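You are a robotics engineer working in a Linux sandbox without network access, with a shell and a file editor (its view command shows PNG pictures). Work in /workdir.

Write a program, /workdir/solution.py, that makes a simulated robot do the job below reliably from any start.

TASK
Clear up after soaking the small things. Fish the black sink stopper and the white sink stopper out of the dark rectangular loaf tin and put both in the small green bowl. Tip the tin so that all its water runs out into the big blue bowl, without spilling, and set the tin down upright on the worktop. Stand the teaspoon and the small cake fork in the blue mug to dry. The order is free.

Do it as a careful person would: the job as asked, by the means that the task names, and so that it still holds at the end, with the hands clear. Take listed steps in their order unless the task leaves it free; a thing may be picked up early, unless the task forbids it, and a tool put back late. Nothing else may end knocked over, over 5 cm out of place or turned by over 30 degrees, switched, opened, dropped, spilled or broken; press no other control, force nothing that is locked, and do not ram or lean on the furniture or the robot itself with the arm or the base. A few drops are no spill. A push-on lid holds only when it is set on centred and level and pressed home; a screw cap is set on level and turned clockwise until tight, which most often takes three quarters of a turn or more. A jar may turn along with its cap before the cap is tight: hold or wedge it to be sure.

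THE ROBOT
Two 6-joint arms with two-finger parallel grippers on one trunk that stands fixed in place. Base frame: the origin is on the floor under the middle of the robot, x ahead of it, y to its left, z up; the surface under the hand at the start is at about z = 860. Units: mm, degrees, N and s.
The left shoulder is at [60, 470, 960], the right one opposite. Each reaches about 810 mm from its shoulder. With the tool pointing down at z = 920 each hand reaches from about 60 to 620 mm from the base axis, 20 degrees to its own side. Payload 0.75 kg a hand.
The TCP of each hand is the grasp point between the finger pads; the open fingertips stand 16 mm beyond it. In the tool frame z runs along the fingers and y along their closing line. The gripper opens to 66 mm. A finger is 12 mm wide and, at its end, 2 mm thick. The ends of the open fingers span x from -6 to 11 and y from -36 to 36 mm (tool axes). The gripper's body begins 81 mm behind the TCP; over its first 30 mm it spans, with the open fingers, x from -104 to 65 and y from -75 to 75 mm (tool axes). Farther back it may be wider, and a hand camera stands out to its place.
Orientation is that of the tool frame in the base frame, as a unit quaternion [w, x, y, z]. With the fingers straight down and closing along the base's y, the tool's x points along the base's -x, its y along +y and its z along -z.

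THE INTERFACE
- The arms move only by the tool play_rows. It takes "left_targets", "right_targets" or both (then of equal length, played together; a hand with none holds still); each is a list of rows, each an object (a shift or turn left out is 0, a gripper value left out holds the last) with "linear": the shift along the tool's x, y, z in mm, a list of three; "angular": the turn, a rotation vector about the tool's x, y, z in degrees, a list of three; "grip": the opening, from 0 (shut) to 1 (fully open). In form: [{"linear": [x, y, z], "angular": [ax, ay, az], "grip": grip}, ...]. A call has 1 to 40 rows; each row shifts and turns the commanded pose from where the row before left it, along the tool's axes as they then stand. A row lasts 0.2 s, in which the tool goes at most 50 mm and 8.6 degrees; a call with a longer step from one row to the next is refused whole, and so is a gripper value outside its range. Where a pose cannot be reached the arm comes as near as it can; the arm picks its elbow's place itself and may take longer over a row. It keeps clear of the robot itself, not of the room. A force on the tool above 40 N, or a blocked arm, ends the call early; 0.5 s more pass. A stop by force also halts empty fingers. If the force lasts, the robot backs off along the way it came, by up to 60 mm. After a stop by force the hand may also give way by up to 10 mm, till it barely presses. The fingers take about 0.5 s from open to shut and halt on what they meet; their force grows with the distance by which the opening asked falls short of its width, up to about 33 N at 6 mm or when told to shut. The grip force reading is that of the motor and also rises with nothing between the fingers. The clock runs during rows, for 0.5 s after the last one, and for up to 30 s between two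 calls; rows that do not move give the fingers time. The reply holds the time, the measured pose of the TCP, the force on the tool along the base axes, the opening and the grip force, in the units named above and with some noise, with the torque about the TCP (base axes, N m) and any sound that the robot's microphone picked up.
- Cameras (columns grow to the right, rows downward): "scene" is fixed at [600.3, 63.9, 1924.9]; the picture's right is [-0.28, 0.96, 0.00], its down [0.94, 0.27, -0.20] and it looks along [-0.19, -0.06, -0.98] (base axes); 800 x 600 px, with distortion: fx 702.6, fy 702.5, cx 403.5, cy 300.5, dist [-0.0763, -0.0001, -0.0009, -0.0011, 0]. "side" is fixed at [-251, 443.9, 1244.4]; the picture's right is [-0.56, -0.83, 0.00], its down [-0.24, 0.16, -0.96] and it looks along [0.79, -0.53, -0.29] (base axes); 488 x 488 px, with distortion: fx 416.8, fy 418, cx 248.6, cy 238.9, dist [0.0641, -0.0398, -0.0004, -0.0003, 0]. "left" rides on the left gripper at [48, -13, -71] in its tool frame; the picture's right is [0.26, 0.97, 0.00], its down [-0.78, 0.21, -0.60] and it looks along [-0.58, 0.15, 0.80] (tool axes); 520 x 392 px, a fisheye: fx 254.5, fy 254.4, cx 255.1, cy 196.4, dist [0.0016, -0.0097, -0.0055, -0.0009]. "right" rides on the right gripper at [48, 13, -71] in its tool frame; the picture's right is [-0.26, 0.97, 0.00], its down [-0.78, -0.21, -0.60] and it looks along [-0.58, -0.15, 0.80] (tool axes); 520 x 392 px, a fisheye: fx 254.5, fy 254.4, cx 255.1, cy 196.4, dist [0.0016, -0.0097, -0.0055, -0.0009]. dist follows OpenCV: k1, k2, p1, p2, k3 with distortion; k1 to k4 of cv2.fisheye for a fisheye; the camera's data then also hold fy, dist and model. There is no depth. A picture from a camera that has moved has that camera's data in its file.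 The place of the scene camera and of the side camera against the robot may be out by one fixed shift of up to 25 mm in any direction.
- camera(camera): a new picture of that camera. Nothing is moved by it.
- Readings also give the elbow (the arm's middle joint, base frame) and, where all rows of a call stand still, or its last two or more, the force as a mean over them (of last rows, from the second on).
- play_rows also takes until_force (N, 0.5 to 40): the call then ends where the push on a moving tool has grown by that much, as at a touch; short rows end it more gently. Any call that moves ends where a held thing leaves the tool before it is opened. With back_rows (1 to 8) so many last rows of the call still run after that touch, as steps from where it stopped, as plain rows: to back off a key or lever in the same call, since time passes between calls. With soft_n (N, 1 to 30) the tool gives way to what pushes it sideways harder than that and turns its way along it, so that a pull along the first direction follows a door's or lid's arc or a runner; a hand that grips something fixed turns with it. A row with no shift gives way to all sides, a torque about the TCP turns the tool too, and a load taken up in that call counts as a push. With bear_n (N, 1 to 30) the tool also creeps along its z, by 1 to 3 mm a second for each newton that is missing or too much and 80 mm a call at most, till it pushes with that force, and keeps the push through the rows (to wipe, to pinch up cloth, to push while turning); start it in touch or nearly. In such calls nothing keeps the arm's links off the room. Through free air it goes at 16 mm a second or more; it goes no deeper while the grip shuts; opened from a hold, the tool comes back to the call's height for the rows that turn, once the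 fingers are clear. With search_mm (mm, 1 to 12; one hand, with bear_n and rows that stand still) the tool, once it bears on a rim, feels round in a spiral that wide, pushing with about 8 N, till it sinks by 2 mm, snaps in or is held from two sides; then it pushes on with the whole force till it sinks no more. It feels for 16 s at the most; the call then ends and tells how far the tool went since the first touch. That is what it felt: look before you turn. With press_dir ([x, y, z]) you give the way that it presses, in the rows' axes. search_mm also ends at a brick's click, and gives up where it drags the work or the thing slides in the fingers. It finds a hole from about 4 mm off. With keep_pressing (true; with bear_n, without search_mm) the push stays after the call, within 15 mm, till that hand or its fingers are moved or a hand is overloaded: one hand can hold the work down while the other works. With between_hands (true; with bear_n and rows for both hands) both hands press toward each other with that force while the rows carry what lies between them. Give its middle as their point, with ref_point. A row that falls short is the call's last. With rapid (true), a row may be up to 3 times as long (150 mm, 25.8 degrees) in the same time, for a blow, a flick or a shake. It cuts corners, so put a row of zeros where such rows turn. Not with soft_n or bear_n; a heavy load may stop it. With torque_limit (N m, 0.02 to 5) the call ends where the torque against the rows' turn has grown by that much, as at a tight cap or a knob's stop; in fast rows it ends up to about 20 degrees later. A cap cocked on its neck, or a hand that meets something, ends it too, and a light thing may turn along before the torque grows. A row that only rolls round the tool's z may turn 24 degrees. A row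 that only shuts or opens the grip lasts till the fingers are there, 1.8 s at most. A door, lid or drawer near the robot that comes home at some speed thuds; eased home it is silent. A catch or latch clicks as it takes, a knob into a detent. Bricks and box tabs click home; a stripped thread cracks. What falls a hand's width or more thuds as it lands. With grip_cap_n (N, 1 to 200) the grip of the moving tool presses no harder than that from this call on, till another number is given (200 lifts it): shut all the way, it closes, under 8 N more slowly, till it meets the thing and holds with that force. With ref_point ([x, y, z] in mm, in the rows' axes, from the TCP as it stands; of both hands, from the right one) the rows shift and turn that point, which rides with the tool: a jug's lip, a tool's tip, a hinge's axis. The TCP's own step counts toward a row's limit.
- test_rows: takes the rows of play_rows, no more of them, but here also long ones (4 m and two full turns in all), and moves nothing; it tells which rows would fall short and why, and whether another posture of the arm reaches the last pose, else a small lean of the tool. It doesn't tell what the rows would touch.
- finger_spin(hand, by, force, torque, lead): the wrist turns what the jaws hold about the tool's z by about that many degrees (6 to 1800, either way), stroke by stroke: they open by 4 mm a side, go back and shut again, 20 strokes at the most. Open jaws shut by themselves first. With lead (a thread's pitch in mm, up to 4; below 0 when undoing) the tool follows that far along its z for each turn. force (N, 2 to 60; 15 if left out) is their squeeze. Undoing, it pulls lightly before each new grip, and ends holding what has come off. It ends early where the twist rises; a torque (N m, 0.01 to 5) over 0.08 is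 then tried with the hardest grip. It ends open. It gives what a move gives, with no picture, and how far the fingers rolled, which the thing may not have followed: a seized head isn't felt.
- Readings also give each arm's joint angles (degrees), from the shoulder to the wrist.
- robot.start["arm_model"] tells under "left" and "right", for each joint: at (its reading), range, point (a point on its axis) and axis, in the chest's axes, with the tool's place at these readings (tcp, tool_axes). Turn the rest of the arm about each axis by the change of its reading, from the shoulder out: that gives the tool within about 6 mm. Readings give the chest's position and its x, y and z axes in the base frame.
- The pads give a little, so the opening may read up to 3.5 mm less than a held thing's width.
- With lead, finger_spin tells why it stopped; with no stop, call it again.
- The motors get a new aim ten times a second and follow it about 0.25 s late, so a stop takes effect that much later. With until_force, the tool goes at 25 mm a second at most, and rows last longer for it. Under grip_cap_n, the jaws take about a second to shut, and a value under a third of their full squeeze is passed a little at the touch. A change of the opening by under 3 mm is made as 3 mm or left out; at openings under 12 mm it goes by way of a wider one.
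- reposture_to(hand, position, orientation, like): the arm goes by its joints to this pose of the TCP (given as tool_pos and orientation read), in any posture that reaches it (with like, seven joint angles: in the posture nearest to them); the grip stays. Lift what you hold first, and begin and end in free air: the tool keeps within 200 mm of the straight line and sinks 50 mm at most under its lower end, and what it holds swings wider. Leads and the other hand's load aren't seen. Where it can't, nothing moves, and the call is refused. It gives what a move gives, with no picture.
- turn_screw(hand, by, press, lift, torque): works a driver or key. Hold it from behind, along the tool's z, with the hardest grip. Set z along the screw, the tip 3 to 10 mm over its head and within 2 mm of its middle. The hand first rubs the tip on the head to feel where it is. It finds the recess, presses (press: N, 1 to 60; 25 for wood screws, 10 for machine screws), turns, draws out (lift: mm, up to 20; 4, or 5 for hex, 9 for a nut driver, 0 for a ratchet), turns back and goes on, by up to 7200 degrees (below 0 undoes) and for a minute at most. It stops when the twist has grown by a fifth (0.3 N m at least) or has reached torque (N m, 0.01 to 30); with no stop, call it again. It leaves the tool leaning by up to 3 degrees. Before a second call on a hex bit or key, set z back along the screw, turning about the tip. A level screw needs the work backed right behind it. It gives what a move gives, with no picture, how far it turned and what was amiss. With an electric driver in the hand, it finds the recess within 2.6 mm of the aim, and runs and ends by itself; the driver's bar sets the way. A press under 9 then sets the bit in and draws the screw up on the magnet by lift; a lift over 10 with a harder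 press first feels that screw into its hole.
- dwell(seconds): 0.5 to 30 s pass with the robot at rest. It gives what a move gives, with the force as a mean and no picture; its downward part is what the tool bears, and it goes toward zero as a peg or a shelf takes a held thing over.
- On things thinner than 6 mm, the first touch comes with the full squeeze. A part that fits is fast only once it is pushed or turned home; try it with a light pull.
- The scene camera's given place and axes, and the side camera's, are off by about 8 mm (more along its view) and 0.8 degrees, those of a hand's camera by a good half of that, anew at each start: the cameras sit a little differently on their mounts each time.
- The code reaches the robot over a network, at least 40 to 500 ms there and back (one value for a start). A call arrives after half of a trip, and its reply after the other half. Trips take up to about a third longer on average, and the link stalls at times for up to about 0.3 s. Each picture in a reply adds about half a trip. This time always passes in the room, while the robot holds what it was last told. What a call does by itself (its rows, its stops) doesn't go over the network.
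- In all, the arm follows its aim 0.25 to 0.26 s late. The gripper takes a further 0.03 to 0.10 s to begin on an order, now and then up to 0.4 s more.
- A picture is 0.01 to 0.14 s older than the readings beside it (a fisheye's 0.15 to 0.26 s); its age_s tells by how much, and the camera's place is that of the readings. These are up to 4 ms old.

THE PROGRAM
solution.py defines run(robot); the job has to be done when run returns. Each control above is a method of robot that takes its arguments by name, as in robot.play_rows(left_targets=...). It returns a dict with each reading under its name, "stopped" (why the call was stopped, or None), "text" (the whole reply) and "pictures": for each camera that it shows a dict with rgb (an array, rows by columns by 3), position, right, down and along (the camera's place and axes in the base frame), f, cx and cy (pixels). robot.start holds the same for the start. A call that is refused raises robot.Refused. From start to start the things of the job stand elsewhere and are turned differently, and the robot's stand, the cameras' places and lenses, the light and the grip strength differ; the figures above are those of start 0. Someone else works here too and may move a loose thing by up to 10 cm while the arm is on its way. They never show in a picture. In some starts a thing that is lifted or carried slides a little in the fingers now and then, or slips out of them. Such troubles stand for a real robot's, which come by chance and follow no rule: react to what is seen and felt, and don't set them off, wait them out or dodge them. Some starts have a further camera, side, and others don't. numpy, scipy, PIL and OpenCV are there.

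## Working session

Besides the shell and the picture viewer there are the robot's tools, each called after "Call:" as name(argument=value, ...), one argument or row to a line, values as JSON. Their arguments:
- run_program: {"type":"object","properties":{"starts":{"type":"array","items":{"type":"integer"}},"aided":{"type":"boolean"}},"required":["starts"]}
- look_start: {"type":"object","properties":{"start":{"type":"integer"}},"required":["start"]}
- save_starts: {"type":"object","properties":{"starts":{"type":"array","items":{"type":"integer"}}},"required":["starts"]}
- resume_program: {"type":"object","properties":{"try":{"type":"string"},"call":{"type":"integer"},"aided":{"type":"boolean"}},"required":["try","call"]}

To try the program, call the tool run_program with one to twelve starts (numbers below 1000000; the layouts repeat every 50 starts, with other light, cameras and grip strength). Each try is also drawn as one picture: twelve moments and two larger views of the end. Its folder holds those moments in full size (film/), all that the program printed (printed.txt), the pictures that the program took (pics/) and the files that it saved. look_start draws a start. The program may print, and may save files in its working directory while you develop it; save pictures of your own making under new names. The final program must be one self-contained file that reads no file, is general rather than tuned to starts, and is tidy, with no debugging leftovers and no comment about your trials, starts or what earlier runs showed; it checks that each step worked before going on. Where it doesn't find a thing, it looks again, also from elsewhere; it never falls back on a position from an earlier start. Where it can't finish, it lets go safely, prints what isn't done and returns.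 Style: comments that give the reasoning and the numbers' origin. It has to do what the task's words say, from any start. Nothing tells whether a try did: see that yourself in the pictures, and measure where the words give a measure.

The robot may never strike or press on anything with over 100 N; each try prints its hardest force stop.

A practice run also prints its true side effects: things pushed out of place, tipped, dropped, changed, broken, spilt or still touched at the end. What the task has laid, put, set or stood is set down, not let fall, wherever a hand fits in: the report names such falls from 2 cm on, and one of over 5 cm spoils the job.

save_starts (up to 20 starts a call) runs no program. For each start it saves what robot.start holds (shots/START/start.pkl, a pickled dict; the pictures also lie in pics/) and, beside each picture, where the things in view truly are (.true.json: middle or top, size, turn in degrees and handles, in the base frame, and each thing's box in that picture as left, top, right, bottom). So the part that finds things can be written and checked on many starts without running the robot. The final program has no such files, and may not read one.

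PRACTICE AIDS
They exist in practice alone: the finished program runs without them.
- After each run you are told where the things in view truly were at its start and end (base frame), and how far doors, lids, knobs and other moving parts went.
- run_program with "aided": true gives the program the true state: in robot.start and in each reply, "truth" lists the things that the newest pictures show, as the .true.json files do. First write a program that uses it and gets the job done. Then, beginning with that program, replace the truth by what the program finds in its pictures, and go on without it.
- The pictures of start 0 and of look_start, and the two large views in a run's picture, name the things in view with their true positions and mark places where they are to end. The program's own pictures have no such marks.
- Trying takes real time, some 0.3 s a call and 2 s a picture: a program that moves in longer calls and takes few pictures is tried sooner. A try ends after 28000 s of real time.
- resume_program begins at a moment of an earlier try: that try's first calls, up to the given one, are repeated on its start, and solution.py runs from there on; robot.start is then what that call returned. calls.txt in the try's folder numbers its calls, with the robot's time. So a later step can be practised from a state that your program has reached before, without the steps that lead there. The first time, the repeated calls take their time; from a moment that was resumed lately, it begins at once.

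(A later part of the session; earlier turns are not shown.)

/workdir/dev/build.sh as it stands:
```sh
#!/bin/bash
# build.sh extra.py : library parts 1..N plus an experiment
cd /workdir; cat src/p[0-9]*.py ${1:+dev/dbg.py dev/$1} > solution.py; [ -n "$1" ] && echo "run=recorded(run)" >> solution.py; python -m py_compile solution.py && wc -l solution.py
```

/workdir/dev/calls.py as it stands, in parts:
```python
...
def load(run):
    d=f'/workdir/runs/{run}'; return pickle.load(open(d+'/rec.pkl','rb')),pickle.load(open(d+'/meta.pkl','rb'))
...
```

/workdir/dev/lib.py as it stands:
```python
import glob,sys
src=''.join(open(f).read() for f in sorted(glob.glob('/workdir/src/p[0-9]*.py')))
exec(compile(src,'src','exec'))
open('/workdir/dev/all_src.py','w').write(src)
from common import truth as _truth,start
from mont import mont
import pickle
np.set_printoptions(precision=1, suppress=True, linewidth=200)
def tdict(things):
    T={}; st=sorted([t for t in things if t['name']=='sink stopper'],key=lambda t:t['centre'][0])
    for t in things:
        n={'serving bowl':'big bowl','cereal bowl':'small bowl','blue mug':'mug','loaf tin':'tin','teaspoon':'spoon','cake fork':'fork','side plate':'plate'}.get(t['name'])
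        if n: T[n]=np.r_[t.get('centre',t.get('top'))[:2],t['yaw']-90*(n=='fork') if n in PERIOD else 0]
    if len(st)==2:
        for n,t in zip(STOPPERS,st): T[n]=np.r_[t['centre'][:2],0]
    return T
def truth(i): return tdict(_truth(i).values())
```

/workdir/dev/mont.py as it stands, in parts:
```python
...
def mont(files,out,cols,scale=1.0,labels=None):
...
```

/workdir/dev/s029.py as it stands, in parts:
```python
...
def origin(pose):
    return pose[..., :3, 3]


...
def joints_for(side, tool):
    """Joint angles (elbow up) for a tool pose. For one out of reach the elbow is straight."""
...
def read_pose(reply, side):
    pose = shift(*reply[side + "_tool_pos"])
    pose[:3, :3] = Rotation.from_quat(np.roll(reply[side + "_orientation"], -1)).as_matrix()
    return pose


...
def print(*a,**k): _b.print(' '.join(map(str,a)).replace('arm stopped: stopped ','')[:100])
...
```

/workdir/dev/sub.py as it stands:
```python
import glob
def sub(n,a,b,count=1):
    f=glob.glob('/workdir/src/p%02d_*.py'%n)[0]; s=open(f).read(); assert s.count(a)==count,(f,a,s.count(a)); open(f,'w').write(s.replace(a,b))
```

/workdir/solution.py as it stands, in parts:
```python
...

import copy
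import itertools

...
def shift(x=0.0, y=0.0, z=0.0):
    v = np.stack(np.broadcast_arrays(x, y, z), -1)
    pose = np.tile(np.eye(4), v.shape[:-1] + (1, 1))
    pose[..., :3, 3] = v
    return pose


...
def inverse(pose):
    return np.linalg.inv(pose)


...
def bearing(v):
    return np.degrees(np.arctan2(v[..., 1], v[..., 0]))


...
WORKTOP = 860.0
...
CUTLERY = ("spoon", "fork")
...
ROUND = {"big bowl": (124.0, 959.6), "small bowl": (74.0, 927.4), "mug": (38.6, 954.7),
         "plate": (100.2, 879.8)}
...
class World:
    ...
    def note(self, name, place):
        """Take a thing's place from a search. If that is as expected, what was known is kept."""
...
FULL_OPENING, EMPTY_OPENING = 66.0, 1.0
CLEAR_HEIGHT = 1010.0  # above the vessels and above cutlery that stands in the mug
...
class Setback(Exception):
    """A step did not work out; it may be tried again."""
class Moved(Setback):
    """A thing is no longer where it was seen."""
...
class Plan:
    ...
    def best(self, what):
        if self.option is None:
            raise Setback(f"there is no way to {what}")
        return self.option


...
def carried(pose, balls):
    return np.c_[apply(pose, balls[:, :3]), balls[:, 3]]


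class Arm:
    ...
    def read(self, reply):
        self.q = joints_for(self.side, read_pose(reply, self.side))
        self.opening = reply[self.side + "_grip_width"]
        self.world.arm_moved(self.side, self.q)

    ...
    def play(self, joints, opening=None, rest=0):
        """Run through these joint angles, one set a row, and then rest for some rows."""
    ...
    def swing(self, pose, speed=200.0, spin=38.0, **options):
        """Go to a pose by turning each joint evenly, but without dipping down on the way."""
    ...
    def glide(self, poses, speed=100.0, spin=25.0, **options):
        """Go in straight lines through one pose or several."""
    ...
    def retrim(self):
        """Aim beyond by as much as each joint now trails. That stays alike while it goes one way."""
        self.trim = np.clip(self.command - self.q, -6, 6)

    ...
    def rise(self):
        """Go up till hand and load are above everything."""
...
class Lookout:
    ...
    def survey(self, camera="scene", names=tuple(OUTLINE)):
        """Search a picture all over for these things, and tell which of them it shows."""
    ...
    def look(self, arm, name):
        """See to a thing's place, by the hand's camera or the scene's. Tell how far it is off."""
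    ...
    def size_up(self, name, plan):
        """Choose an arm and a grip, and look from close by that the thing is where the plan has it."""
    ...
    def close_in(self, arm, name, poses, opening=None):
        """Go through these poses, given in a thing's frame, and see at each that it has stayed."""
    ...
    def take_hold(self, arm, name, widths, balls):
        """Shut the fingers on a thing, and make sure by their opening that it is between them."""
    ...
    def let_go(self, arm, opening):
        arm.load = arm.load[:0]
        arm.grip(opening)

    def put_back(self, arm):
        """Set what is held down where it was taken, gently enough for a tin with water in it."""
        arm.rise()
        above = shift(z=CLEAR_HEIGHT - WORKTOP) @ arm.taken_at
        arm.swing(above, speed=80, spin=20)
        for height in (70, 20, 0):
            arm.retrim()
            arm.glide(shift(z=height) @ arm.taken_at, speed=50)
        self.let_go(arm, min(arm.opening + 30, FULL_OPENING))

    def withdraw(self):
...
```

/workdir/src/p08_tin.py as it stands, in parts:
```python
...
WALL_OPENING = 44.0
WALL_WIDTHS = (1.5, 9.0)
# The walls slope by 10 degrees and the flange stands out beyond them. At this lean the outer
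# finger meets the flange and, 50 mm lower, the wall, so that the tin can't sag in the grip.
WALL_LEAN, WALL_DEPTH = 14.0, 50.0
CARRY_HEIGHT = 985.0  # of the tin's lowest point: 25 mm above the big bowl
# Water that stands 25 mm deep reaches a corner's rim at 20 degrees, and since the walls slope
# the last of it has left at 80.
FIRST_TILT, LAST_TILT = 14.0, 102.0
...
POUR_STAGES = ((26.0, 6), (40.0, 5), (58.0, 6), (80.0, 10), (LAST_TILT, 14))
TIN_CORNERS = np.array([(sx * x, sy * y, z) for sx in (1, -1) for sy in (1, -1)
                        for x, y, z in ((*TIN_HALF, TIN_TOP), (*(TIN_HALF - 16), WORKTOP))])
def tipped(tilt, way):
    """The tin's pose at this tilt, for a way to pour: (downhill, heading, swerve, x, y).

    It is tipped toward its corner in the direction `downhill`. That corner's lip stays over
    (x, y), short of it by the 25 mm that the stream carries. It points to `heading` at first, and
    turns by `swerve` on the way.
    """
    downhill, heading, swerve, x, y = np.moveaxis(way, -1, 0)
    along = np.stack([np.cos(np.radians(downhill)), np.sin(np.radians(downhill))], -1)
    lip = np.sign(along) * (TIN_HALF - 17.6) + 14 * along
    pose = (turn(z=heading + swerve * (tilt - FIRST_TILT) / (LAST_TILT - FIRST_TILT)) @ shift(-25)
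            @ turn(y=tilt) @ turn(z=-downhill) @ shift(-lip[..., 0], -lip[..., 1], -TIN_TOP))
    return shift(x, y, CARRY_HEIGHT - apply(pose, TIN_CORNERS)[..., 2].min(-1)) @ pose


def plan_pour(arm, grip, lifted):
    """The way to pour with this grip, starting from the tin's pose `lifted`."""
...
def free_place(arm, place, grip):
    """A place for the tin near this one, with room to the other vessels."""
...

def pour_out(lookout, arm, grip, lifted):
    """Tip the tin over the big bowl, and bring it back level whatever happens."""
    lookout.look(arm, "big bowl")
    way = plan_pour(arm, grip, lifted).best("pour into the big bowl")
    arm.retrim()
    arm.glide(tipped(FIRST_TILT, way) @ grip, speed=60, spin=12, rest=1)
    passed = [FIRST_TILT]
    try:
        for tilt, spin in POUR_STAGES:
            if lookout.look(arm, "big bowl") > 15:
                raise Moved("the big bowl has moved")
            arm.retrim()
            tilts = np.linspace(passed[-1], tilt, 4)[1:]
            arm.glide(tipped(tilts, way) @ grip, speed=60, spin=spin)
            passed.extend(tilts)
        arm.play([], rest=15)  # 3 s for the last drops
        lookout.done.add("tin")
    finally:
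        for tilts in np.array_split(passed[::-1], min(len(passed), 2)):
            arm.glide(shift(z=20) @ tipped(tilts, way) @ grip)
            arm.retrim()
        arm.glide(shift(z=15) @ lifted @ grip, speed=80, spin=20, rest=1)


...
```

```bash
cd /workdir/dev; python calls.py 029_start52 48 135 'loaf tin' x | cut -c1-220 | sed 's/do_chore:[0-9]*>//; s/_run:[0-9]*>//; s/call>//' 
```

```text
48 move_stop>let_go>grip>call t87 n2 [377,94,902] lag [0,-2,5,-1,0,0] q [51,29,78,-2,71,0] w 26.2 F [4,-5,4] [530 280 895] y0 t0 
49 withdraw>park>rise>glide>call t89 n11 [371,102,1039] lag [0,-2,-16,1,1,0] q [50,26,56,-2,98,0] w 26.2 F [-2,3,-9] [530 280 895] y0 t0 
50 withdraw>park>swing>call t94 n17 [257,568,1147] lag [3,3,-5,-1,0,0] q [-26,-25,97,-1,106,-3] w 66.0 F [11,4,8] [530 280 895] y0 t0 
51 scene [530 280 895] y0 t0
52 scene [530 280 895] y0 t0
53 find>outlooks>swing>call t104 n13 [340,277,1134] lag [-5,3,0,0,0,0] q [37,-17,96,-4,79,4] w 66.0 F [-8,8,-7] [530 280 895] y0 t0 
54 left [530 280 895] y0 t0
55 find>park>swing>call t108 n12 [256,569,1148] lag [2,3,-5,-1,0,0] q [-26,-24,97,-1,106,-4] w 66.0 F [9,2,6] [530 280 895] y0 t0 
56 move_stop>size_up>swing>call t112 n16 [528,284,1047] lag [-4,2,-1,-1,1,0] q [24,18,70,-6,76,16] w 66.0 F [-18,8,-7] [530 280 895] y0 t0 
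57 left [530 280 895] y0 t0
58 move_stop>close_in>glide>call t114 n10 [575,276,984] lag [-5,-1,0,-1,1,0] q [22,29,65,-5,71,15] w 40.0 F [-20,8,-5] [530 280 895] y0 t0 
59 left [530 280 895] y0 t0
60 move_stop>close_in>glide>call t117 n8 [583,275,943] lag [-1,-2,5,-1,0,0] q [22,31,70,-6,63,15] w 40.0 F [6,-2,6] [530 280 895] y0 t0 
61 left [530 280 895] y0 t0
62 scene [530 280 895] y0 t0
63 withdraw:1080>park>rise>glide>call t120 n10 [566,284,1033] lag [0,-2,-24,0,3,0] q [22,27,58,-6,81,14] w 40.0 F [0,0,-10] [530 280 895] y0 t0 
64 withdraw:1080>park>swing>call t124 n15 [258,568,1149] lag [3,3,-3,-1,0,0] q [-26,-24,97,-1,106,-4] w 66.0 F [12,4,9] [530 280 895] y0 t0 
65 scene [530 280 895] y0 t0
66 find>outlooks>swing>call t131 n13 [341,278,1136] lag [-4,4,1,0,0,0] q [36,-17,96,-3,79,3] w 66.0 F [-8,8,-7] [530 280 895] y0 t0 
67 left [530 280 895] y0 t0
68 find>park>swing>call t134 n12 [256,569,1148] lag [2,3,-5,-1,0,0] q [-26,-25,97,-1,106,-4] w 66.0 F [10,4,5] [530 280 895] y0 t0 
69 move_stop>size_up>swing>call t138 n17 [479,269,1052] lag [-3,2,1,0,0,0] q [25,17,68,2,89,-47] w 66.0 F [-13,7,-4] [530 280 895] y0 t0 
70 left [530 280 895] y0 t0
71 move_stop>close_in>glide>call t142 n10 [521,264,983] lag [-5,0,1,-1,1,0] q [23,27,67,3,81,-49] w 40.0 F [-16,6,-2] [530 280 895] y0 t0 
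72 left [530 280 895] y0 t0
73 move_stop>close_in>glide>call t144 n8 [530,262,941] lag [-1,-1,6,-1,0,0] q [23,29,72,2,73,-50] w 40.0 F [3,-1,6] [530 280 895] y0 t0 
74 left [530 280 895] y0 t0
75 move_stop>close_in>glide>call t146 n7 [526,262,906] lag [1,-2,6,-1,0,0] q [23,30,76,2,68,-50] w 40.0 F [3,-1,6] [530 280 895] y0 t0 
76 left [530 280 895] y0 t0
77 move_stop>close_in>glide>call t148 n5 [525,263,891] lag [0,-2,5,-1,0,0] q [23,31,78,2,66,-50] w 40.0 F [1,0,6] [530 280 895] y0 t0 
78 left [530 280 895] y0 t0
79 move_stop>take_hold>grip>call t150 n2 [525,263,891] lag [0,-2,5,-1,0,0] q [23,31,78,2,66,-50] w 13.7 F [0,0,6] [530 280 895] y0 t0 
80 move_stop>bring>rise>glide>call t153 n12 [511,271,1040] lag [1,-1,-21,0,2,0] q [23,26,57,2,94,-48] w 13.7 F [0,0,-10] [530 280 895] y0 t0 
81 move_stop>bring>swing>call t156 n11 [343,68,1042] lag [1,0,-14,1,1,0] q [55,23,61,-1,90,-9] w 13.7 F [16,-23,8] [530 280 895] y0 t0 
82 left [530 280 895] y0 t0
83 move_stop>bring>close_in>glide>call t159 n10 [342,67,973] lag [0,0,-3,0,1,0] q [55,23,74,-1,76,-9] w 13.7 F [8,-12,4] [530 280 895] y0 t0 
84 left [530 280 895] y0 t0
85 move_stop>bring>close_in>glide>call t162 n8 [341,66,932] lag [0,-1,8,-1,0,0] q [56,24,82,-1,66,-8] w 13.7 F [3,-2,6] [530 280 895] y0 t0 
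86 left [530 280 895] y0 t0
87 move_stop>bring>close_in>glide>call t164 n6 [341,67,906] lag [0,-2,8,-1,-1,0] q [56,26,84,-1,64,-9] w 13.7 F [2,-3,6] [530 280 895] y0 t0 
88 left [530 280 895] y0 t0
89 scene [530 280 895] y0 t0
90 move_stop>let_go>grip>call t166 n2 [340,67,904] lag [-1,-2,7,-1,0,0] q [56,26,84,-1,63,-9] w 25.6 F [-1,2,5] [530 280 895] y0 t0 
91 withdraw>park>rise>glide>call t168 n11 [341,68,1041] lag [-1,-1,-12,1,1,0] q [56,24,61,-1,91,-9] w 25.6 F [-3,5,-10] [530 280 895] y0 t0 
92 withdraw>park>swing>call t173 n18 [258,569,1146] lag [3,4,-6,-1,0,0] q [-26,-24,97,-1,106,-4] w 65.7 F [12,4,8] [530 280 895] y0 t0 
93 scene [530 280 895] y0 t0
94 scene [530 280 895] y0 t0
95 empty_tin>size_up>swing>call t185 n14 [457,285,1112] lag [-2,4,1,0,0,0] q [20,10,69,11,92,19] w 65.7 F [-17,7,-10] [530 280 895] y0 t0 
96 left [530 280 895] y0 t0
97 empty_tin>close_in>glide>call t189 n14 [493,355,991] lag [-1,-2,-11,0,2,0] q [11,5,100,11,55,5] w 43.6 F [18,-4,2] [530 280 895] y0 t0 
98 left [530 280 895] y0 t0
99 empty_tin>close_in>glide>call t192 n7 [506,350,980] lag [0,0,4,-1,0,0] q [12,7,101,11,49,5] w 43.6 F [1,1,7] [530 280 895] y0 t0 
100 left [530 280 895] y0 t0
101 empty_tin>close_in>glide>call t195 n8 [513,340,937] lag [-1,0,4,-1,0,0] q [13,12,102,11,44,5] w 43.6 F [3,0,6] [530 280 895] y0 t0 
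102 left [530 280 895] y0 t0
103 empty_tin>close_in>glide>call t197 n6 [518,336,908] lag [-5,1,0,-1,1,0] q [13,16,102,11,42,5] w 43.6 F [-13,5,1] [530 280 895] y0 t0 
104 left [530 280 895] y0 t0
105 scene [530 280 895] y0 t0
106 empty_tin>close_in>glide>call t200 n5 [527,329,899] lag [-4,0,0,-1,1,0] q [14,18,101,12,39,5] w 43.6 F [-15,4,1] [530 280 895] y0 t0 
107 left [530 280 895] y0 t0
108 scene [530 280 895] y0 t0
109 empty_tin>take_hold>grip>call t202 n2 [528,328,899] lag [-4,0,-1,-1,1,0] q [14,18,101,12,39,4] w 3.4 F [-15,3,0] [530 278 896] y0 t1 
110 empty_tin>glide>call t205 n12 [521,342,952] lag [-6,-1,-28,0,3,0] q [12,14,96,11,52,6] w 7.6 F [-1,-1,-15] [522 293 905] y1 t14 
111 empty_tin>glide>call t208 n12 [527,346,1025] lag [-1,1,-29,0,4,0] q [12,10,87,8,61,8] w 7.6 F [2,-1,-14] [531 298 977] y2 t15 
112 left [531 298 977] y2 t15
113 scene [531 298 977] y2 t15
114 empty_tin>pour_out>glide>call t215 n30 [431,55,1070] lag [-2,4,-5,1,1,0] q [46,22,63,8,69,47] w 9.4 F [-17,19,-15] [ 438    9 1015] y7 t15 
115 left [ 438    9 1015] y7 t15
116 scene [ 438    9 1015] y7 t15
117 empty_tin>pour_out>glide>call t219 n14 [434,50,1053] lag [-2,2,-5,1,0,0] q [41,25,62,22,70,43] w 8.8 F [-10,9,-7] [ 437   -2 1005] y6 t11 
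118 left [ 437   -2 1005] y6 t11
119 scene [ 437   -2 1005] y6 t11
120 empty_tin>pour_out>glide>call t222 n5 [437,52,1069] lag [0,4,-6,1,1,0] q [42,25,57,18,74,45] w 8.8 F [-20,19,-17] [ 441    2 1018] y7 t13 
121 empty_tin>pour_out>glide>call t223 n5 [435,49,1063] lag [1,2,-7,1,1,0] q [45,26,57,8,73,47] w 8.8 F [4,-3,2] [ 444    6 1006] y6 t19 
122 empty_tin>pour_out>glide>call t229 n24 [528,342,1026] lag [0,0,-20,0,3,0] q [12,11,85,9,63,9] w 8.7 F [13,-4,-3] [535 300 968] y5 t23 
123 left [535 300 968] y4 t23
124 scene [535 300 968] y4 t23
125 scene [535 300 968] y4 t23
126 empty_tin>set_tin_d>glide>call t232 n6 [527,344,991] lag [-1,2,-19,0,3,0] q [12,11,93,9,54,7] w 8.7 F [18,-4,-1] [536 302 933] y4 t23 
127 empty_tin>set_tin_d>glide>call t234 n8 [528,342,967] lag [-1,2,3,-1,0,1] q [12,11,98,11,46,6] w 8.7 F [3,1,6] [532 297 913] y4 t18 
128 empty_tin>set_tin_d>glide>call t237 n11 [528,340,929] lag [1,0,13,-1,-1,1] q [12,14,100,13,42,3] w 8.4 F [-2,2,14] [525 282 895] y-1 t0 
129 empty_tin>set_tin_d>glide>call t240 n11 [529,335,908] lag [5,-7,27,-2,-3,0] q [13,16,102,13,38,1] w 4.0 F [1,-1,24] [525 282 895] y-1 t0 
130 empty_tin>set_tin_d>let_go>grip>call t241 n2 [524,339,886] lag [0,-3,5,-1,-1,0] q [13,18,103,13,38,2] w 43.9 F [1,-1,5] [525 282 895] y-1 t0 
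131 empty_tin>set_tin_d>glide>call t243 n7 [497,356,932] lag [-4,-3,-15,-1,2,0] q [11,11,103,11,48,3] w 43.9 F [6,-3,-7] [525 282 895] y-1 t0 
132 withdraw:1080>park>rise>glide>call t246 n10 [495,360,1064] lag [-1,-1,-16,-1,2,0] q [11,5,85,8,72,8] w 43.9 F [-1,0,-9] [525 282 895] y-1 t0 
133 withdraw:1080>park>swing>call t249 n12 [258,570,1148] lag [2,4,-5,-2,0,0] q [-26,-24,97,0,106,-4] w 66.0 F [10,5,9] [525 282 895] y-1 t0 
134 scene [525 282 895] y-1 t0
135 empty_tin>size_up>swing>call t259 n13 [416,296,1137] lag [-3,4,-1,0,1,0] q [22,-4,81,7,84,21] w 66.0 F [-13,6,-9] [525 282 895] y-1 t0 
```

View /workdir/runs/029_start52/film.png

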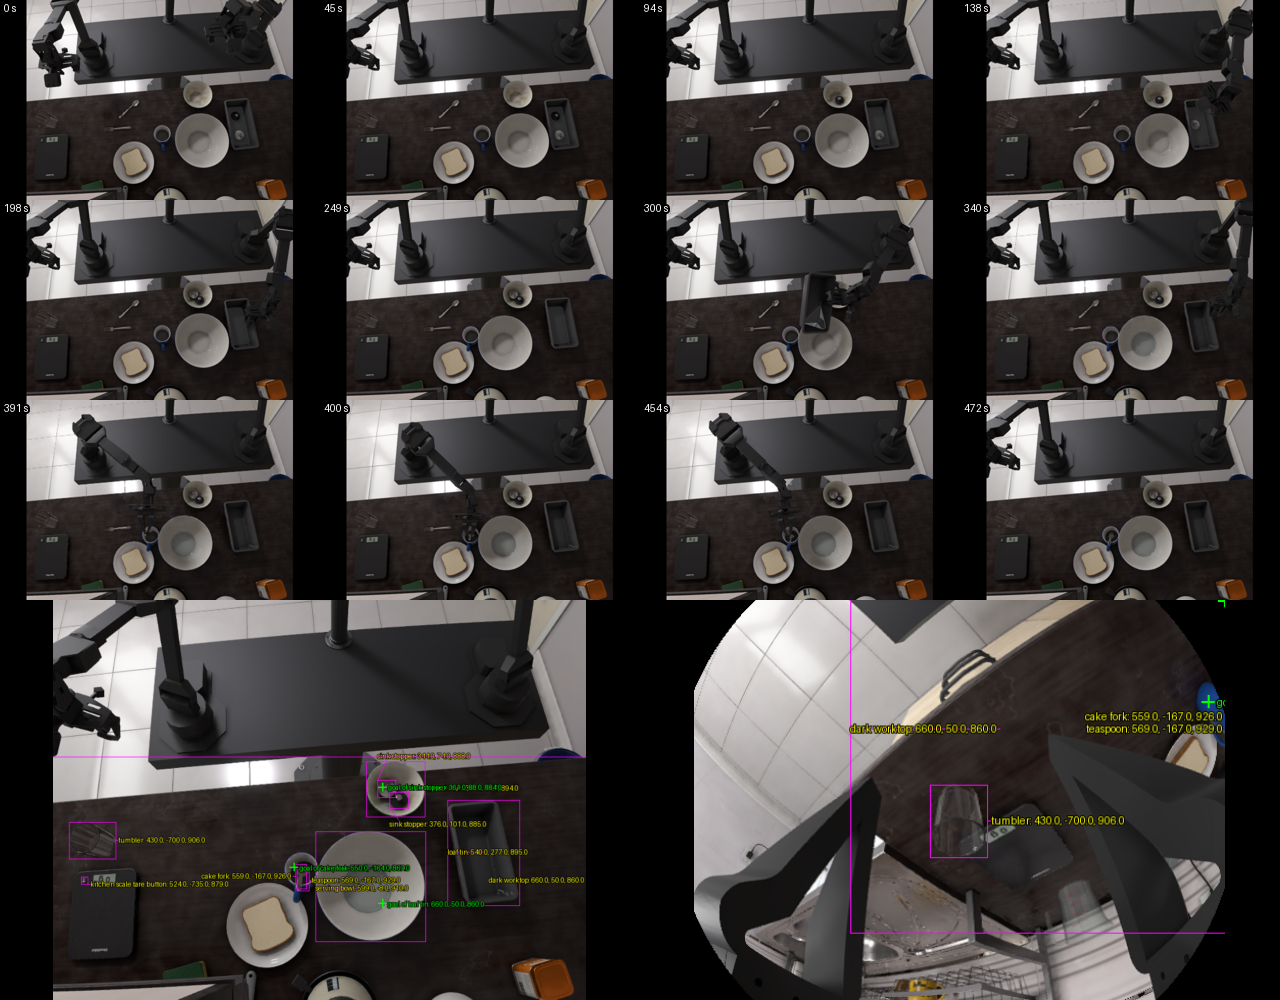

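```bash
cd /workdir/dev; cat > tg.py <<'EOF'
"""the tin's grip and tilt after the lift, in recorded runs"""
from calls import *
import glob,os
for pat in sys.argv[1:]:
  for d in sorted(glob.glob(f'/workdir/runs/{pat}*')):
    if not os.path.exists(d+'/meta.pkl'): continue
    L,M=load(os.path.basename(d)); out=[]
    for i,(n,k,r) in enumerate(L):
        if n=='play_rows' and M[i] and any(x.startswith('empty_tin') for x in M[i]) and any(x.startswith('take_hold') for x in M[i]):
            s='left' if 'left_targets' in k else 'right'
            T=lambda r:[t for t in r['truth'] if t['name']=='loaf tin'][0]
            try:
                t0=T(L[i-1][2]); R=read_pose(r,s); rel=origin(R)-np.array(t0['centre'])
                rs=[x[2] for x in L[i:] if x[0]=='play_rows'][:9]
                print(os.path.basename(d),i,np.round(rel).astype(int),'z',np.round(R[:3,2],2),'q4 %d'%joints_for(s,R)[4],'w',[x[s+'_grip_width'] for x in rs],'tilt',[T(x).get('tilt') for x in rs[:4]],'F',rs[0][s+'_grasp_force'],rs[2][s+'_grasp_force'])
            except Exception as e: print(d,e)
EOF
python tg.py 019 022 025 027 028 029
```

```text
019_start10 74 [ 0 52  3] z [ 0.2 -0.2 -1. ] q4 52 w [3.2, 3.2, 3.2, 3.2, 3.2, 3.2, 3.2, 3.2, 3.2] tilt [2, 3, 2, 14] F 33.0 33.2
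019_start11 56 [-3 52  5] z [ 0.3 -0.2 -0.9] q4 39 w [3.4, 3.4, 3.4, 3.4, 3.4, 3.4, 3.4, 3.4, 3.4] tilt [1, 3, 1, 15] F 23.0 23.2
019_start12 76 [-1 52  2] z [ 0.2 -0.2 -1. ] q4 54 w [3.2, 3.1, 3.1, 3.2, 3.2, 3.2, 3.2, 3.2, 3.1] tilt [2, 3, 2, 14] F 33.3 32.7
019_start20 74 [ 2 53  4] z [ 0.2 -0.2 -0.9] q4 52 w [3.2, 3.2, 3.2, 3.2, 3.2, 3.2, 3.2, 3.2, 3.2] tilt [1, 3, 2, 14] F 31.7 31.5
019_start22 77 [-2 50  1] z [ 0.3 -0.2 -0.9] q4 50 w [3.2, 3.2, 3.2, 3.2, 3.2, 3.2, 3.2, 3.2, 3.2] tilt [1, 3, 2, 13] F 33.1 33.2
019_start29 73 [ 1 52 -2] z [-0.  -0.2 -1. ] q4 65 w [3.5, 3.7, 3.7, 3.7, 3.2, 3.2, 3.2, 3.2, 3.2] tilt [1, 2, 1, 11] F 21.7 22.1
019_start31 75 [-3 48 -4] z [ 0.1 -0.1 -1. ] q4 57 w [3.6, 3.6, 3.6, 3.6, 3.6, 3.4, 3.4, 3.4, 3.4] tilt [0, 2, 1, 12] F 22.8 22.3
019_start33 76 [-5 55  1] z [ 0.3 -0.2 -0.9] q4 41 w [3.1, 3.1, 3.1, 3.1, 3.1, 3.1, 3.1, 3.1, 3.1] tilt [1, 2, 2, 14] F 32.2 31.8
019_start39 74 [-2 51  0] z [ 0.2 -0.2 -1. ] q4 54 w [3.1, 3.1, 3.1, 3.1, 3.1, 3.4, 3.1, 3.1, 3.1] tilt [2, 3, 2, 14] F 28.1 27.6
019_start5 98 [-4 51 -1] z [ 0.4 -0.2 -0.9] q4 34 w [3.1, 3.1, 3.1, 3.1, 3.4, 3.4, 3.4, 3.4, 3.4] tilt [1, 2, 2, 12] F 33.2 33.2
019_start7 76 [-2 49  0] z [ 0.1 -0.2 -1. ] q4 56 w [3.4, 3.0, 0.0, 65.7, 65.7, 44.1, 44.1, 44.1, 44.1] tilt [1, 3, 0, 0] F 27.7 21.4
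019_start7 95 [ 0 50  0] z [ 0.1 -0.2 -1. ] q4 56 w [3.4, 3.0, 3.0, 3.0, 3.4, 3.4, 3.4, 3.4, 3.4] tilt [1, 2, 2, 13] F 26.7 26.8
019_start9 72 [ 2 55  4] z [ 0.  -0.3 -1. ] q4 62 w [3.1, 3.1, 3.1, 3.1, 3.1, 3.1, 3.1, 3.1, 3.1] tilt [2, 4, 2, 13] F 31.9 32.5
022_start11 90 [-3 53  5] z [ 0.3 -0.2 -0.9] q4 40 w [3.4, 3.4, 3.4, 3.4, 3.4, 3.4, 3.4, 3.4, 3.4] tilt [1, 2, 2, 14] F 23.3 23.0
022_start13 91 [ 1 54  6] z [ 0.2 -0.3 -0.9] q4 57 w [3.2, 3.2, 3.2, 3.2, 3.2, 3.2, 3.2, 3.2, 3.2] tilt [1, 3, 2, 12] F 30.0 30.4
022_start14 92 [-3 52  3] z [ 0.5 -0.2 -0.9] q4 32 w [3.2, 3.2, 3.2, 3.2, 3.2, 3.2, 3.2, 3.2, 3.2] tilt [1, 3, 1, 13] F 33.0 33.1
022_start15 90 [-2 52  0] z [ 0.1 -0.2 -1. ] q4 58 w [3.1, 3.1, 3.1, 3.1, 3.4, 3.4, 3.4, 3.4, 3.4] tilt [2, 3, 1, 13] F 32.5 33.0
022_start16 89 [ 1 54  6] z [ 0.2 -0.3 -0.9] q4 55 w [3.1, 3.1, 3.1, 3.1, 3.1, 3.1, 3.1, 3.1, 3.1] tilt [1, 3, 1, 14] F 33.2 33.0
022_start17 98 [-1 52  0] z [ 0.1 -0.2 -1. ] q4 52 w [3.6, 3.6, 3.6, 3.6, 3.6, 3.4, 3.4, 3.4, 3.4] tilt [0, 2, 1, 12] F 20.9 20.8
022_start18 94 [ 0 52  3] z [ 0.1 -0.2 -1. ] q4 52 w [3.6, 3.2, 3.2, 3.4, 3.4, 3.4, 3.4, 3.4, 3.4] tilt [0, 3, 1, 13] F 25.3 25.1
022_start19 89 [ 2 52  3] z [ 0.1 -0.2 -1. ] q4 57 w [3.2, 3.2, 3.2, 3.2, 3.2, 3.2, 3.2, 3.2, 3.2] tilt [1, 2, 1, 13] F 32.6 33.6
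022_start5 100 [-4 52 -1] z [ 0.4 -0.2 -0.9] q4 35 w [3.1, 3.4, 3.4, 3.4, 3.4, 3.4, 3.4, 3.4, 3.4] tilt [1, 2, 2, 13] F 33.1 32.9
022_start7 90 [-2 49  1] z [ 0.2 -0.2 -1. ] q4 56 w [3.4, 3.4, 3.4, 3.4, 3.4, 3.4, 3.4, 3.4, 3.4] tilt [1, 3, 2, 13] F 27.0 27.0
025_start12 91 [-1 52  2] z [ 0.2 -0.2 -1. ] q4 53 w [3.1, 3.1, 3.1, 3.1, 3.1, 3.2, 3.2, 3.1, 3.1] tilt [2, 3, 2, 14] F 33.1 33.4
025_start21 89 [-2 54  3] z [ 0.3 -0.2 -0.9] q4 42 w [3.2, 3.2, 3.2, 3.2, 3.2, 3.5, 3.5, 3.4, 3.3] tilt [1, 2, 2, 14] F 33.2 32.3
025_start22 92 [-2 50  2] z [ 0.3 -0.2 -0.9] q4 50 w [3.2, 3.2, 3.2, 3.2, 3.2, 3.2, 3.2, 3.2, 3.2] tilt [1, 3, 1, 14] F 33.2 33.3
025_start23 88 [-9 55  1] z [ 0.5 -0.2 -0.9] q4 25 w [3.1, 3.1, 3.1, 3.1, 3.1, 3.1, 3.1, 3.1, 3.1] tilt [1, 1, 2, 14] F 33.2 32.6
025_start24 90 [-2 50  2] z [ 0.2 -0.2 -0.9] q4 52 w [3.0, 3.0, 3.0, 3.0, 3.0, 3.0, 3.0, 3.0, 3.0] tilt [2, 3, 2, 15] F 33.1 33.1
025_start25 88 [ 3 53  2] z [ 0.  -0.2 -1. ] q4 62 w [3.7, 3.7, 3.7, 3.7, 3.7, 3.4, 3.4, 3.4, 3.4] tilt [0, 2, 1, 11] F 20.4 19.7
025_start26 97 [-2 51  1] z [ 0.1 -0.2 -1. ] q4 51 w [3.5, 3.2, 3.2, 3.2, 3.2, 3.2, 3.2, 3.2, 3.2] tilt [1, 3, 2, 12] F 26.0 25.9
025_start27 91 [ 4 57  8] z [ 0.2 -0.3 -0.9] q4 54 w [3.2, 3.2, 3.2, 3.2, 3.2, 3.2, 3.2, 3.2, 3.2] tilt [1, 3, 2, 14] F 32.1 31.8
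025_start39 90 [-1 51  1] z [ 0.2 -0.2 -1. ] q4 54 w [3.1, 3.1, 3.1, 3.1, 3.1, 3.4, 3.4, 3.1, 3.1] tilt [2, 3, 2, 14] F 27.7 27.7
025_start5 101 [-4 51  1] z [ 0.4 -0.2 -0.9] q4 34 w [3.4, 3.4, 3.4, 3.4, 3.4, 3.4, 3.4, 3.4, 3.4] tilt [1, 3, 1, 12] F 32.7 33.0
027_start37 91 [-7 45  0] z [ 0.5 -0.2 -0.9] q4 33 w [3.3, 3.3, 3.3, 3.3, 3.3, 3.3, 3.3, 3.3, 3.3] tilt [1, 3, 1, 13] F 32.7 33.2
028_start51 94 [ 0 54  3] z [ 0.2 -0.2 -1. ] q4 53 w [3.1, 3.1, 3.1, 3.1, 3.1, 3.1, 3.1, 3.1, 3.1] tilt [2, 3, 2, 14] F 32.8 32.6
028_start52 96 [-4 50  3] z [ 0.3 -0.2 -0.9] q4 38 w [3.4, 3.4, 3.4, 3.4, 3.8, 3.8, 3.8, 3.8, 3.8] tilt [1, 3, 2, 14] F 22.1 21.9
028_start54 95 [-11  51  -1] z [ 0.3 -0.2 -0.9] q4 34 w [3.1, 3.1, 3.1, 3.1, 3.1, 3.1, 3.1, 3.0, 3.0] tilt [2, 2, 3, 15] F 33.3 33.0
029_start51 103 [ 1 52  3] z [ 0.2 -0.2 -1. ] q4 53 w [3.1, 3.1, 3.1, 3.1, 3.1, 3.1, 3.1, 3.1, 3.1] tilt [1, 3, 2, 14] F 33.0 32.8
029_start52 109 [-2 48  4] z [ 0.3 -0.2 -0.9] q4 38 w [3.4, 7.6, 7.6, 9.4, 8.8, 8.8, 8.8, 8.7, 8.7] tilt [1, 14, 15, 15] F 21.8 22.2
029_start52 150 [-6 48  5] z [ 0.5 -0.2 -0.8] q4 25 w [3.4, 3.4, 3.4, 3.4, 3.4, 3.4, 3.4, 3.4, 3.4] tilt [1, 2, 2, 13] F 22.0 22.3
029_start54 96 [-11  48   0] z [ 0.3 -0.2 -0.9] q4 34 w [3.1, 3.1, 3.1, 3.6, 3.6, 3.6, 3.6, 3.6, 3.6] tilt [2, 2, 2, 13] F 33.0 33.1
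029_start56 94 [-1 54  2] z [ 0.2 -0.2 -1. ] q4 55 w [3.3, 3.3, 3.3, 3.3, 3.3, 3.3, 3.3, 3.3, 3.3] tilt [2, 4, 2, 13] F 28.1 28.1
```

```bash
cd /workdir/dev; python calls.py 029_start52 109 125 'serving' | cut -c1-220 | sed 's/do_chore:[0-9]*>//; s/_run:[0-9]*>//; s/call>//' | awk '{print $1,$(NF-4),$(NF-3),$(NF-2),$(NF-1),$NF}' | tr '\n' ';'; echo; python calls.py 029_start52 136 185 'loaf' | cut -c1-220 | sed 's/do_chore:[0-9]*>//; s/_run:[0-9]*>//; s/call>//'; python - <<'EOF'
from calls import *
ims=[];lab=[]
for run,idx in (('029_start52',[107,112,115,118]),('028_start52',[94,99,102,108])):
    L,M=load(run)
    for i in idx:
        while not (L[i][0]=='camera' and L[i][1]['camera']=='left'): i+=1
        ims.append((255*(L[i][2]['pictures']['left']['rgb'][...,::-1]/255.)**.6).astype('uint8')); lab.append(f'{run} {i}')
mont([cv2.resize(i,None,fx=.8,fy=.8,interpolation=cv2.INTER_AREA) for i in ims],'z.png',4,1,lab)
EOF
```

```text
109 [595 70 910] y-90 t0;110 [595 70 910] y-90 t0;111 [595 70 910] y-90 t0;114 [599 -9 910] y-82 t0;117 [599 -9 910] y-82 t0;120 [599 -9 910] y-82 t0;121 [599 -9 910] y-82 t0;122 [599 -8 910] y-82 t0;
137 empty_tin>close_in>glide>call t263 n16 [468,357,1001] lag [-2,-1,5,-1,0,0] q [12,-5,113,10,41,5] w 43.9 F [2,-2,8] [525 282 895] y-1 t0 
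139 empty_tin>close_in>glide>call t266 n8 [488,350,959] lag [-3,0,3,-1,0,0] q [13,2,113,10,34,5] w 43.9 F [-4,2,5] [525 282 895] y-1 t0 
141 empty_tin>close_in>glide>call t268 n7 [499,342,932] lag [-5,0,0,-1,1,0] q [14,7,113,11,30,5] w 43.9 F [-10,4,3] [525 282 895] y-1 t0 
144 empty_tin>close_in>glide>call t271 n6 [512,335,912] lag [-5,0,0,-1,1,0] q [14,11,112,12,27,3] w 43.9 F [-12,5,2] [525 282 895] y-1 t0 
147 empty_tin>close_in>glide>call t274 n6 [518,331,899] lag [-6,0,-1,-1,1,0] q [15,13,111,12,25,4] w 43.9 F [-14,4,2] [525 282 895] y-1 t0 
150 empty_tin>take_hold>grip>call t276 n2 [519,330,900] lag [-5,-1,-1,0,0,0] q [15,13,111,11,25,4] w 3.4 F [-6,3,2] [525 281 896] y-1 t1 
151 empty_tin>glide>call t279 n12 [519,332,953] lag [-6,0,-28,0,4,-1] q [14,10,103,9,40,7] w 3.4 F [1,-1,-16] [524 282 949] y0 t2 
152 empty_tin>glide>call t282 n12 [526,336,1026] lag [-1,2,-29,1,4,0] q [14,5,96,6,48,11] w 3.4 F [2,0,-16] [ 533  286 1022] y1 t2 
155 empty_tin>pour_out>glide>call t290 n32 [432,18,1068] lag [-1,4,-7,1,0,0] q [48,25,59,7,65,35] w 3.4 F [-19,21,-16] [ 426  -29 1074] y-14 t13 
158 empty_tin>pour_out>glide>call t294 n15 [433,5,1054] lag [-2,2,-7,1,0,0] q [46,31,51,18,71,38] w 3.4 F [-17,14,-11] [ 432  -41 1066] y-13 t25 
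161 empty_tin>pour_out>glide>call t300 n18 [438,1,1063] lag [-1,2,-8,1,0,0] q [42,34,48,31,73,42] w 3.4 F [-24,19,-16] [ 445  -44 1083] y-12 t39 
164 empty_tin>pour_out>glide>call t305 n19 [450,-3,1074] lag [-1,1,-3,1,0,0] q [37,36,48,47,72,44] w 3.4 F [-2,0,1] [ 467  -43 1103] y-17 t57 
167 empty_tin>pour_out>glide>call t309 n15 [469,3,1074] lag [-1,0,-4,1,0,0] q [32,36,58,71,68,40] w 3.4 F [4,-3,3] [ 500  -25 1110] y-29 t80 
170 empty_tin>pour_out>glide>call t313 n12 [488,18,1086] lag [0,-1,-3,1,1,0] q [29,37,68,95,68,33] w 3.4 F [3,-4,2] [ 531    3 1124] y-46 t102 
171 empty_tin>pour_out>call t316 n15 [488,18,1084] lag [0,-1,-5,1,1,0] q [29,37,68,95,68,33] w 3.4 F [0,-1,1] [ 531    3 1122] y-46 t102 
172 empty_tin>pour_out>glide>call t320 n15 [448,-1,1083] lag [2,2,-9,1,1,1] q [38,36,44,41,75,47] w 3.4 F [-22,18,-15] [ 462  -42 1109] y-14 t52 
173 empty_tin>pour_out>glide>call t322 n12 [437,2,1056] lag [4,-11,-17,-6,17,5] q [44,36,43,22,77,41] w 3.4 F [-20,18,-14] [ 438  -45 1069] y-12 t30 stopped in row 9 (left hand): the force on the tool passe
176 empty_tin>set_tin_d>glide>call t329 n28 [531,329,969] lag [0,-3,-22,-1,3,-1] q [14,10,99,10,42,7] w 3.4 F [19,-7,-4] [538 278 966] y1 t4 
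177 empty_tin>set_tin_d>glide>call t331 n6 [532,331,950] lag [0,-2,-18,-1,2,0] q [14,10,104,9,34,7] w 3.4 F [16,-5,-4] [539 281 947] y2 t7 
178 empty_tin>set_tin_d>glide>call t334 n8 [531,330,936] lag [-1,-3,-1,-1,0,0] q [15,11,107,10,29,5] w 3.3 F [2,-1,5] [538 280 933] y1 t9 
179 empty_tin>set_tin_d>glide>call t337 n13 [533,328,900] lag [1,-6,4,-2,0,0] q [15,15,108,13,25,3] w 3.4 F [2,-1,10] [540 278 897] y0 t2 
180 empty_tin>set_tin_d>let_go>grip>call t338 n2 [532,327,898] lag [0,-6,2,-2,0,0] q [14,16,108,14,25,2] w 43.4 F [2,0,6] [540 277 895] y0 t0 
181 empty_tin>set_tin_d>glide>call t340 n8 [499,347,955] lag [1,-4,-13,-2,1,0] q [13,4,111,12,35,3] w 43.4 F [16,-5,-2] [540 277 895] y0 t0 
182 withdraw:1080>park>rise>glide>call t343 n9 [496,354,1062] lag [1,-2,-18,-1,2,0] q [12,-1,96,7,55,10] w 43.4 F [0,-1,-10] [540 277 895] y0 t0 
183 withdraw:1080>park>swing>call t346 n12 [260,569,1141] lag [5,3,-11,-3,0,0] q [-27,-24,98,1,105,-4] w 66.0 F [10,4,5] [540 277 895] y0 t0 
```

View /workdir/dev/z.png

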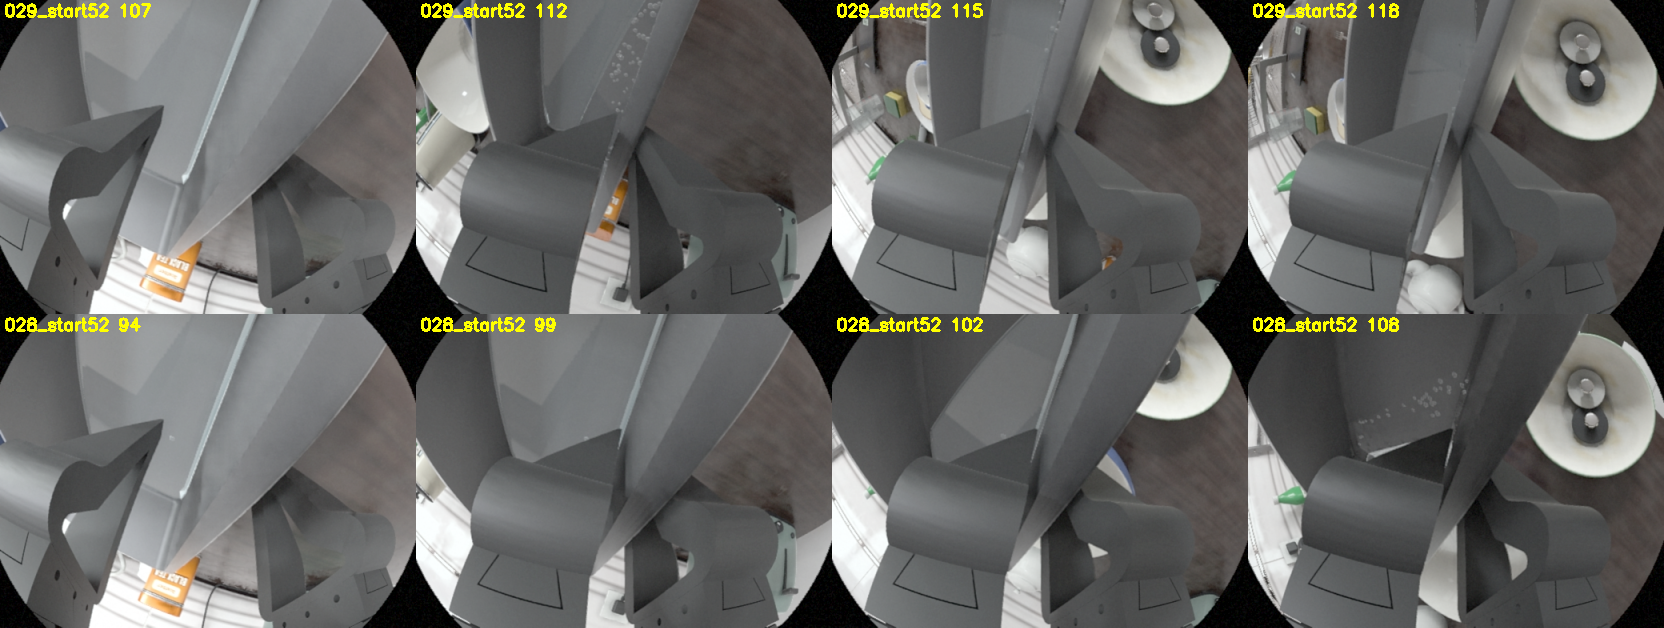

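```bash
cd /workdir/dev; python - <<'EOF'
from sub import sub
sub(8,"""WALL_WIDTHS = (1.5, 9.0)
""","""WALL_WIDTHS = (1.5, 5.5)  # the wall reads 3 mm; the flange, which is no safe hold, 8
""")
sub(8,"""CARRY_HEIGHT = 985.0  # of the tin's lowest point: 25 mm above the big bowl
""","""# Heights of the tin's lowest point. It pours from 25 mm above the big bowl's rim. It is carried
# higher, since it would hang some 60 mm lower if it slid down to the fingertips.
POUR_HEIGHT, CARRY_HEIGHT = 985.0, 1025.0
""")
sub(8,"return shift(x, y, CARRY_HEIGHT - apply","return shift(x, y, POUR_HEIGHT - apply")
s=open('/workdir/src/p08_tin.py').read()
a=s.index('def pour_out'); 
s=s[:a]+'''def tin_slide(arm):
    """How far the tin has at least slid down in the fingers: from 20 mm on its flange parts them."""
    return 20.0 if arm.opening > WALL_WIDTHS[1] else 0.0


def carry_tin(arm, poses, **pace):
    arm.glide(poses, **pace)
    arm.retrim()
    if tin_slide(arm):
        raise Setback("it has slid in the fingers")


def pour_out(lookout, arm, grip, lifted, way_back):
    """Tip the tin over the big bowl. Each leg that is begun adds its return to `way_back`."""
    lookout.look(arm, "big bowl")
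    way = plan_pour(arm, grip, lifted).best("pour into the big bowl")
    ready = tipped(FIRST_TILT, way) @ grip
    over_bowl = arm.above(ready, CARRY_HEIGHT - POUR_HEIGHT)
    way_back.append(lifted @ grip)
    carry_tin(arm, over_bowl, speed=60, spin=12)
    way_back.append(over_bowl)
    carry_tin(arm, ready, speed=50, rest=1)
    reached = FIRST_TILT
    for tilt, spin in POUR_STAGES:
        if lookout.look(arm, "big bowl") > 15:
            raise Moved("the big bowl has moved")
        poses = tipped(np.linspace(reached, tilt, 4), way) @ grip
        way_back.append(shift(z=15) @ poses[1::-1])
        carry_tin(arm, poses[1:], speed=60, spin=spin)
        reached = tilt
    arm.play([], rest=15)  # 3 s for the last drops
    lookout.done.add("tin")


def set_tin_down(lookout, arm, grip, place, way_back):
    for poses in way_back[::-1]:
        arm.glide(shift(z=tin_slide(arm)) @ poses, speed=80, spin=20)
        arm.retrim()
    try:
        lookout.look(arm, "big bowl")
    except Moved:
        lookout.survey(names=ROUND)
    place = free_place(arm, place, grip)
    lookout.set_down(arm, shift(z=tin_slide(arm) - 6) @ place @ grip, WALL_OPENING)
    lookout.world.note("tin", [*origin(place)[:2], bearing(place[:2, 0])])
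    arm.glide(arm.tool @ shift(z=-80))


def empty_tin(lookout, name):
    world = lookout.world
    arm, grip = lookout.size_up(name, plan_tin)
    lookout.close_in(arm, name, grip @ shift(z=[-110, -70, -40, -14, 0]), WALL_OPENING)
    lookout.take_hold(arm, name, WALL_WIDTHS, np.c_[TIN_CORNERS, np.zeros(8)])
    # The big bowl's rim may nearly overhang the tin, which therefore moves aside as it rises.
    place, way_back = free_place(arm, world[name], grip), []
    lifted = shift(z=CARRY_HEIGHT - WORKTOP) @ place
    arm.trim = np.zeros(6)
    try:
        carry_tin(arm, [shift(z=30) @ world[name] @ grip, shift(z=80) @ place @ grip], speed=50)
        carry_tin(arm, lifted @ grip, speed=50, rest=1)
        pour_out(lookout, arm, grip, lifted, way_back)
    finally:
        if len(arm.load):
            set_tin_down(lookout, arm, grip, place, way_back)


'''
open('/workdir/src/p08_tin.py','w').write(s)
sub(6,'''    def put_back(self, arm):
        """Set what is held down where it was taken, gently enough for a tin with water in it."""
        arm.rise()
        above = shift(z=CLEAR_HEIGHT - WORKTOP) @ arm.taken_at
        arm.swing(above, speed=80, spin=20)
        for height in (70, 20, 0):
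            arm.retrim()
            arm.glide(shift(z=height) @ arm.taken_at, speed=50)
        self.let_go(arm, min(arm.opening + 30, FULL_OPENING))
''','''    def set_down(self, arm, pose, opening):
        """Lower what is held onto the worktop, gently enough for a tin with water in it."""
        for height in (95, 50, 24):
            arm.retrim()
            arm.glide(shift(z=height) @ pose, speed=25 + height / 2)
        arm.retrim()
        with contextlib.suppress(Setback):  # a stop this low only means that it has landed early
            arm.glide(pose, speed=22)
        self.let_go(arm, opening)

    def put_back(self, arm):
        """Set what is held down where it was taken."""
        arm.rise()
        arm.swing(arm.above(arm.taken_at, CLEAR_HEIGHT - WORKTOP), speed=80, spin=20)
        self.set_down(arm, arm.taken_at, arm.opening + 30)
''')
sub(1,"import copy\n","import contextlib\nimport copy\n")
EOF
cat > e9.py <<'EOF'
# take the tin 30 mm too high once, as if it had slid, and feel that only at a later leg
_take=Lookout.take_hold; _S={'n':0,'skip':0}
def _th(s,arm,name,widths,balls):
    if name=='tin' and _S['n']==0:
        _S['n']=1; t=arm.tool; arm.glide(shift(z=12)@t@shift(z=-30)); arm.retrim(); arm.glide(t@shift(z=-30))
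        _take(s,arm,name,(0,20),balls); arm.load=carried(inverse(t)@s.world[name],balls); arm.taken_at=t
        _S['skip']=[0,2,4][int(s.world.known['tin'][1]+20)//50%3]; print('shallow',arm.opening,_S['skip'])
    else: _take(s,arm,name,widths,balls)
Lookout.take_hold=_th
_slide=tin_slide
def tin_slide(arm):
    if _S['skip']>0: _S['skip']-=1; return 0.0
    return _slide(arm)
CHORES={k:v for k,v in CHORES.items() if k not in CUTLERY}
EOF
./build.sh e9.py; cp ../solution.py s030.py
```

```text
1474 solution.py
```

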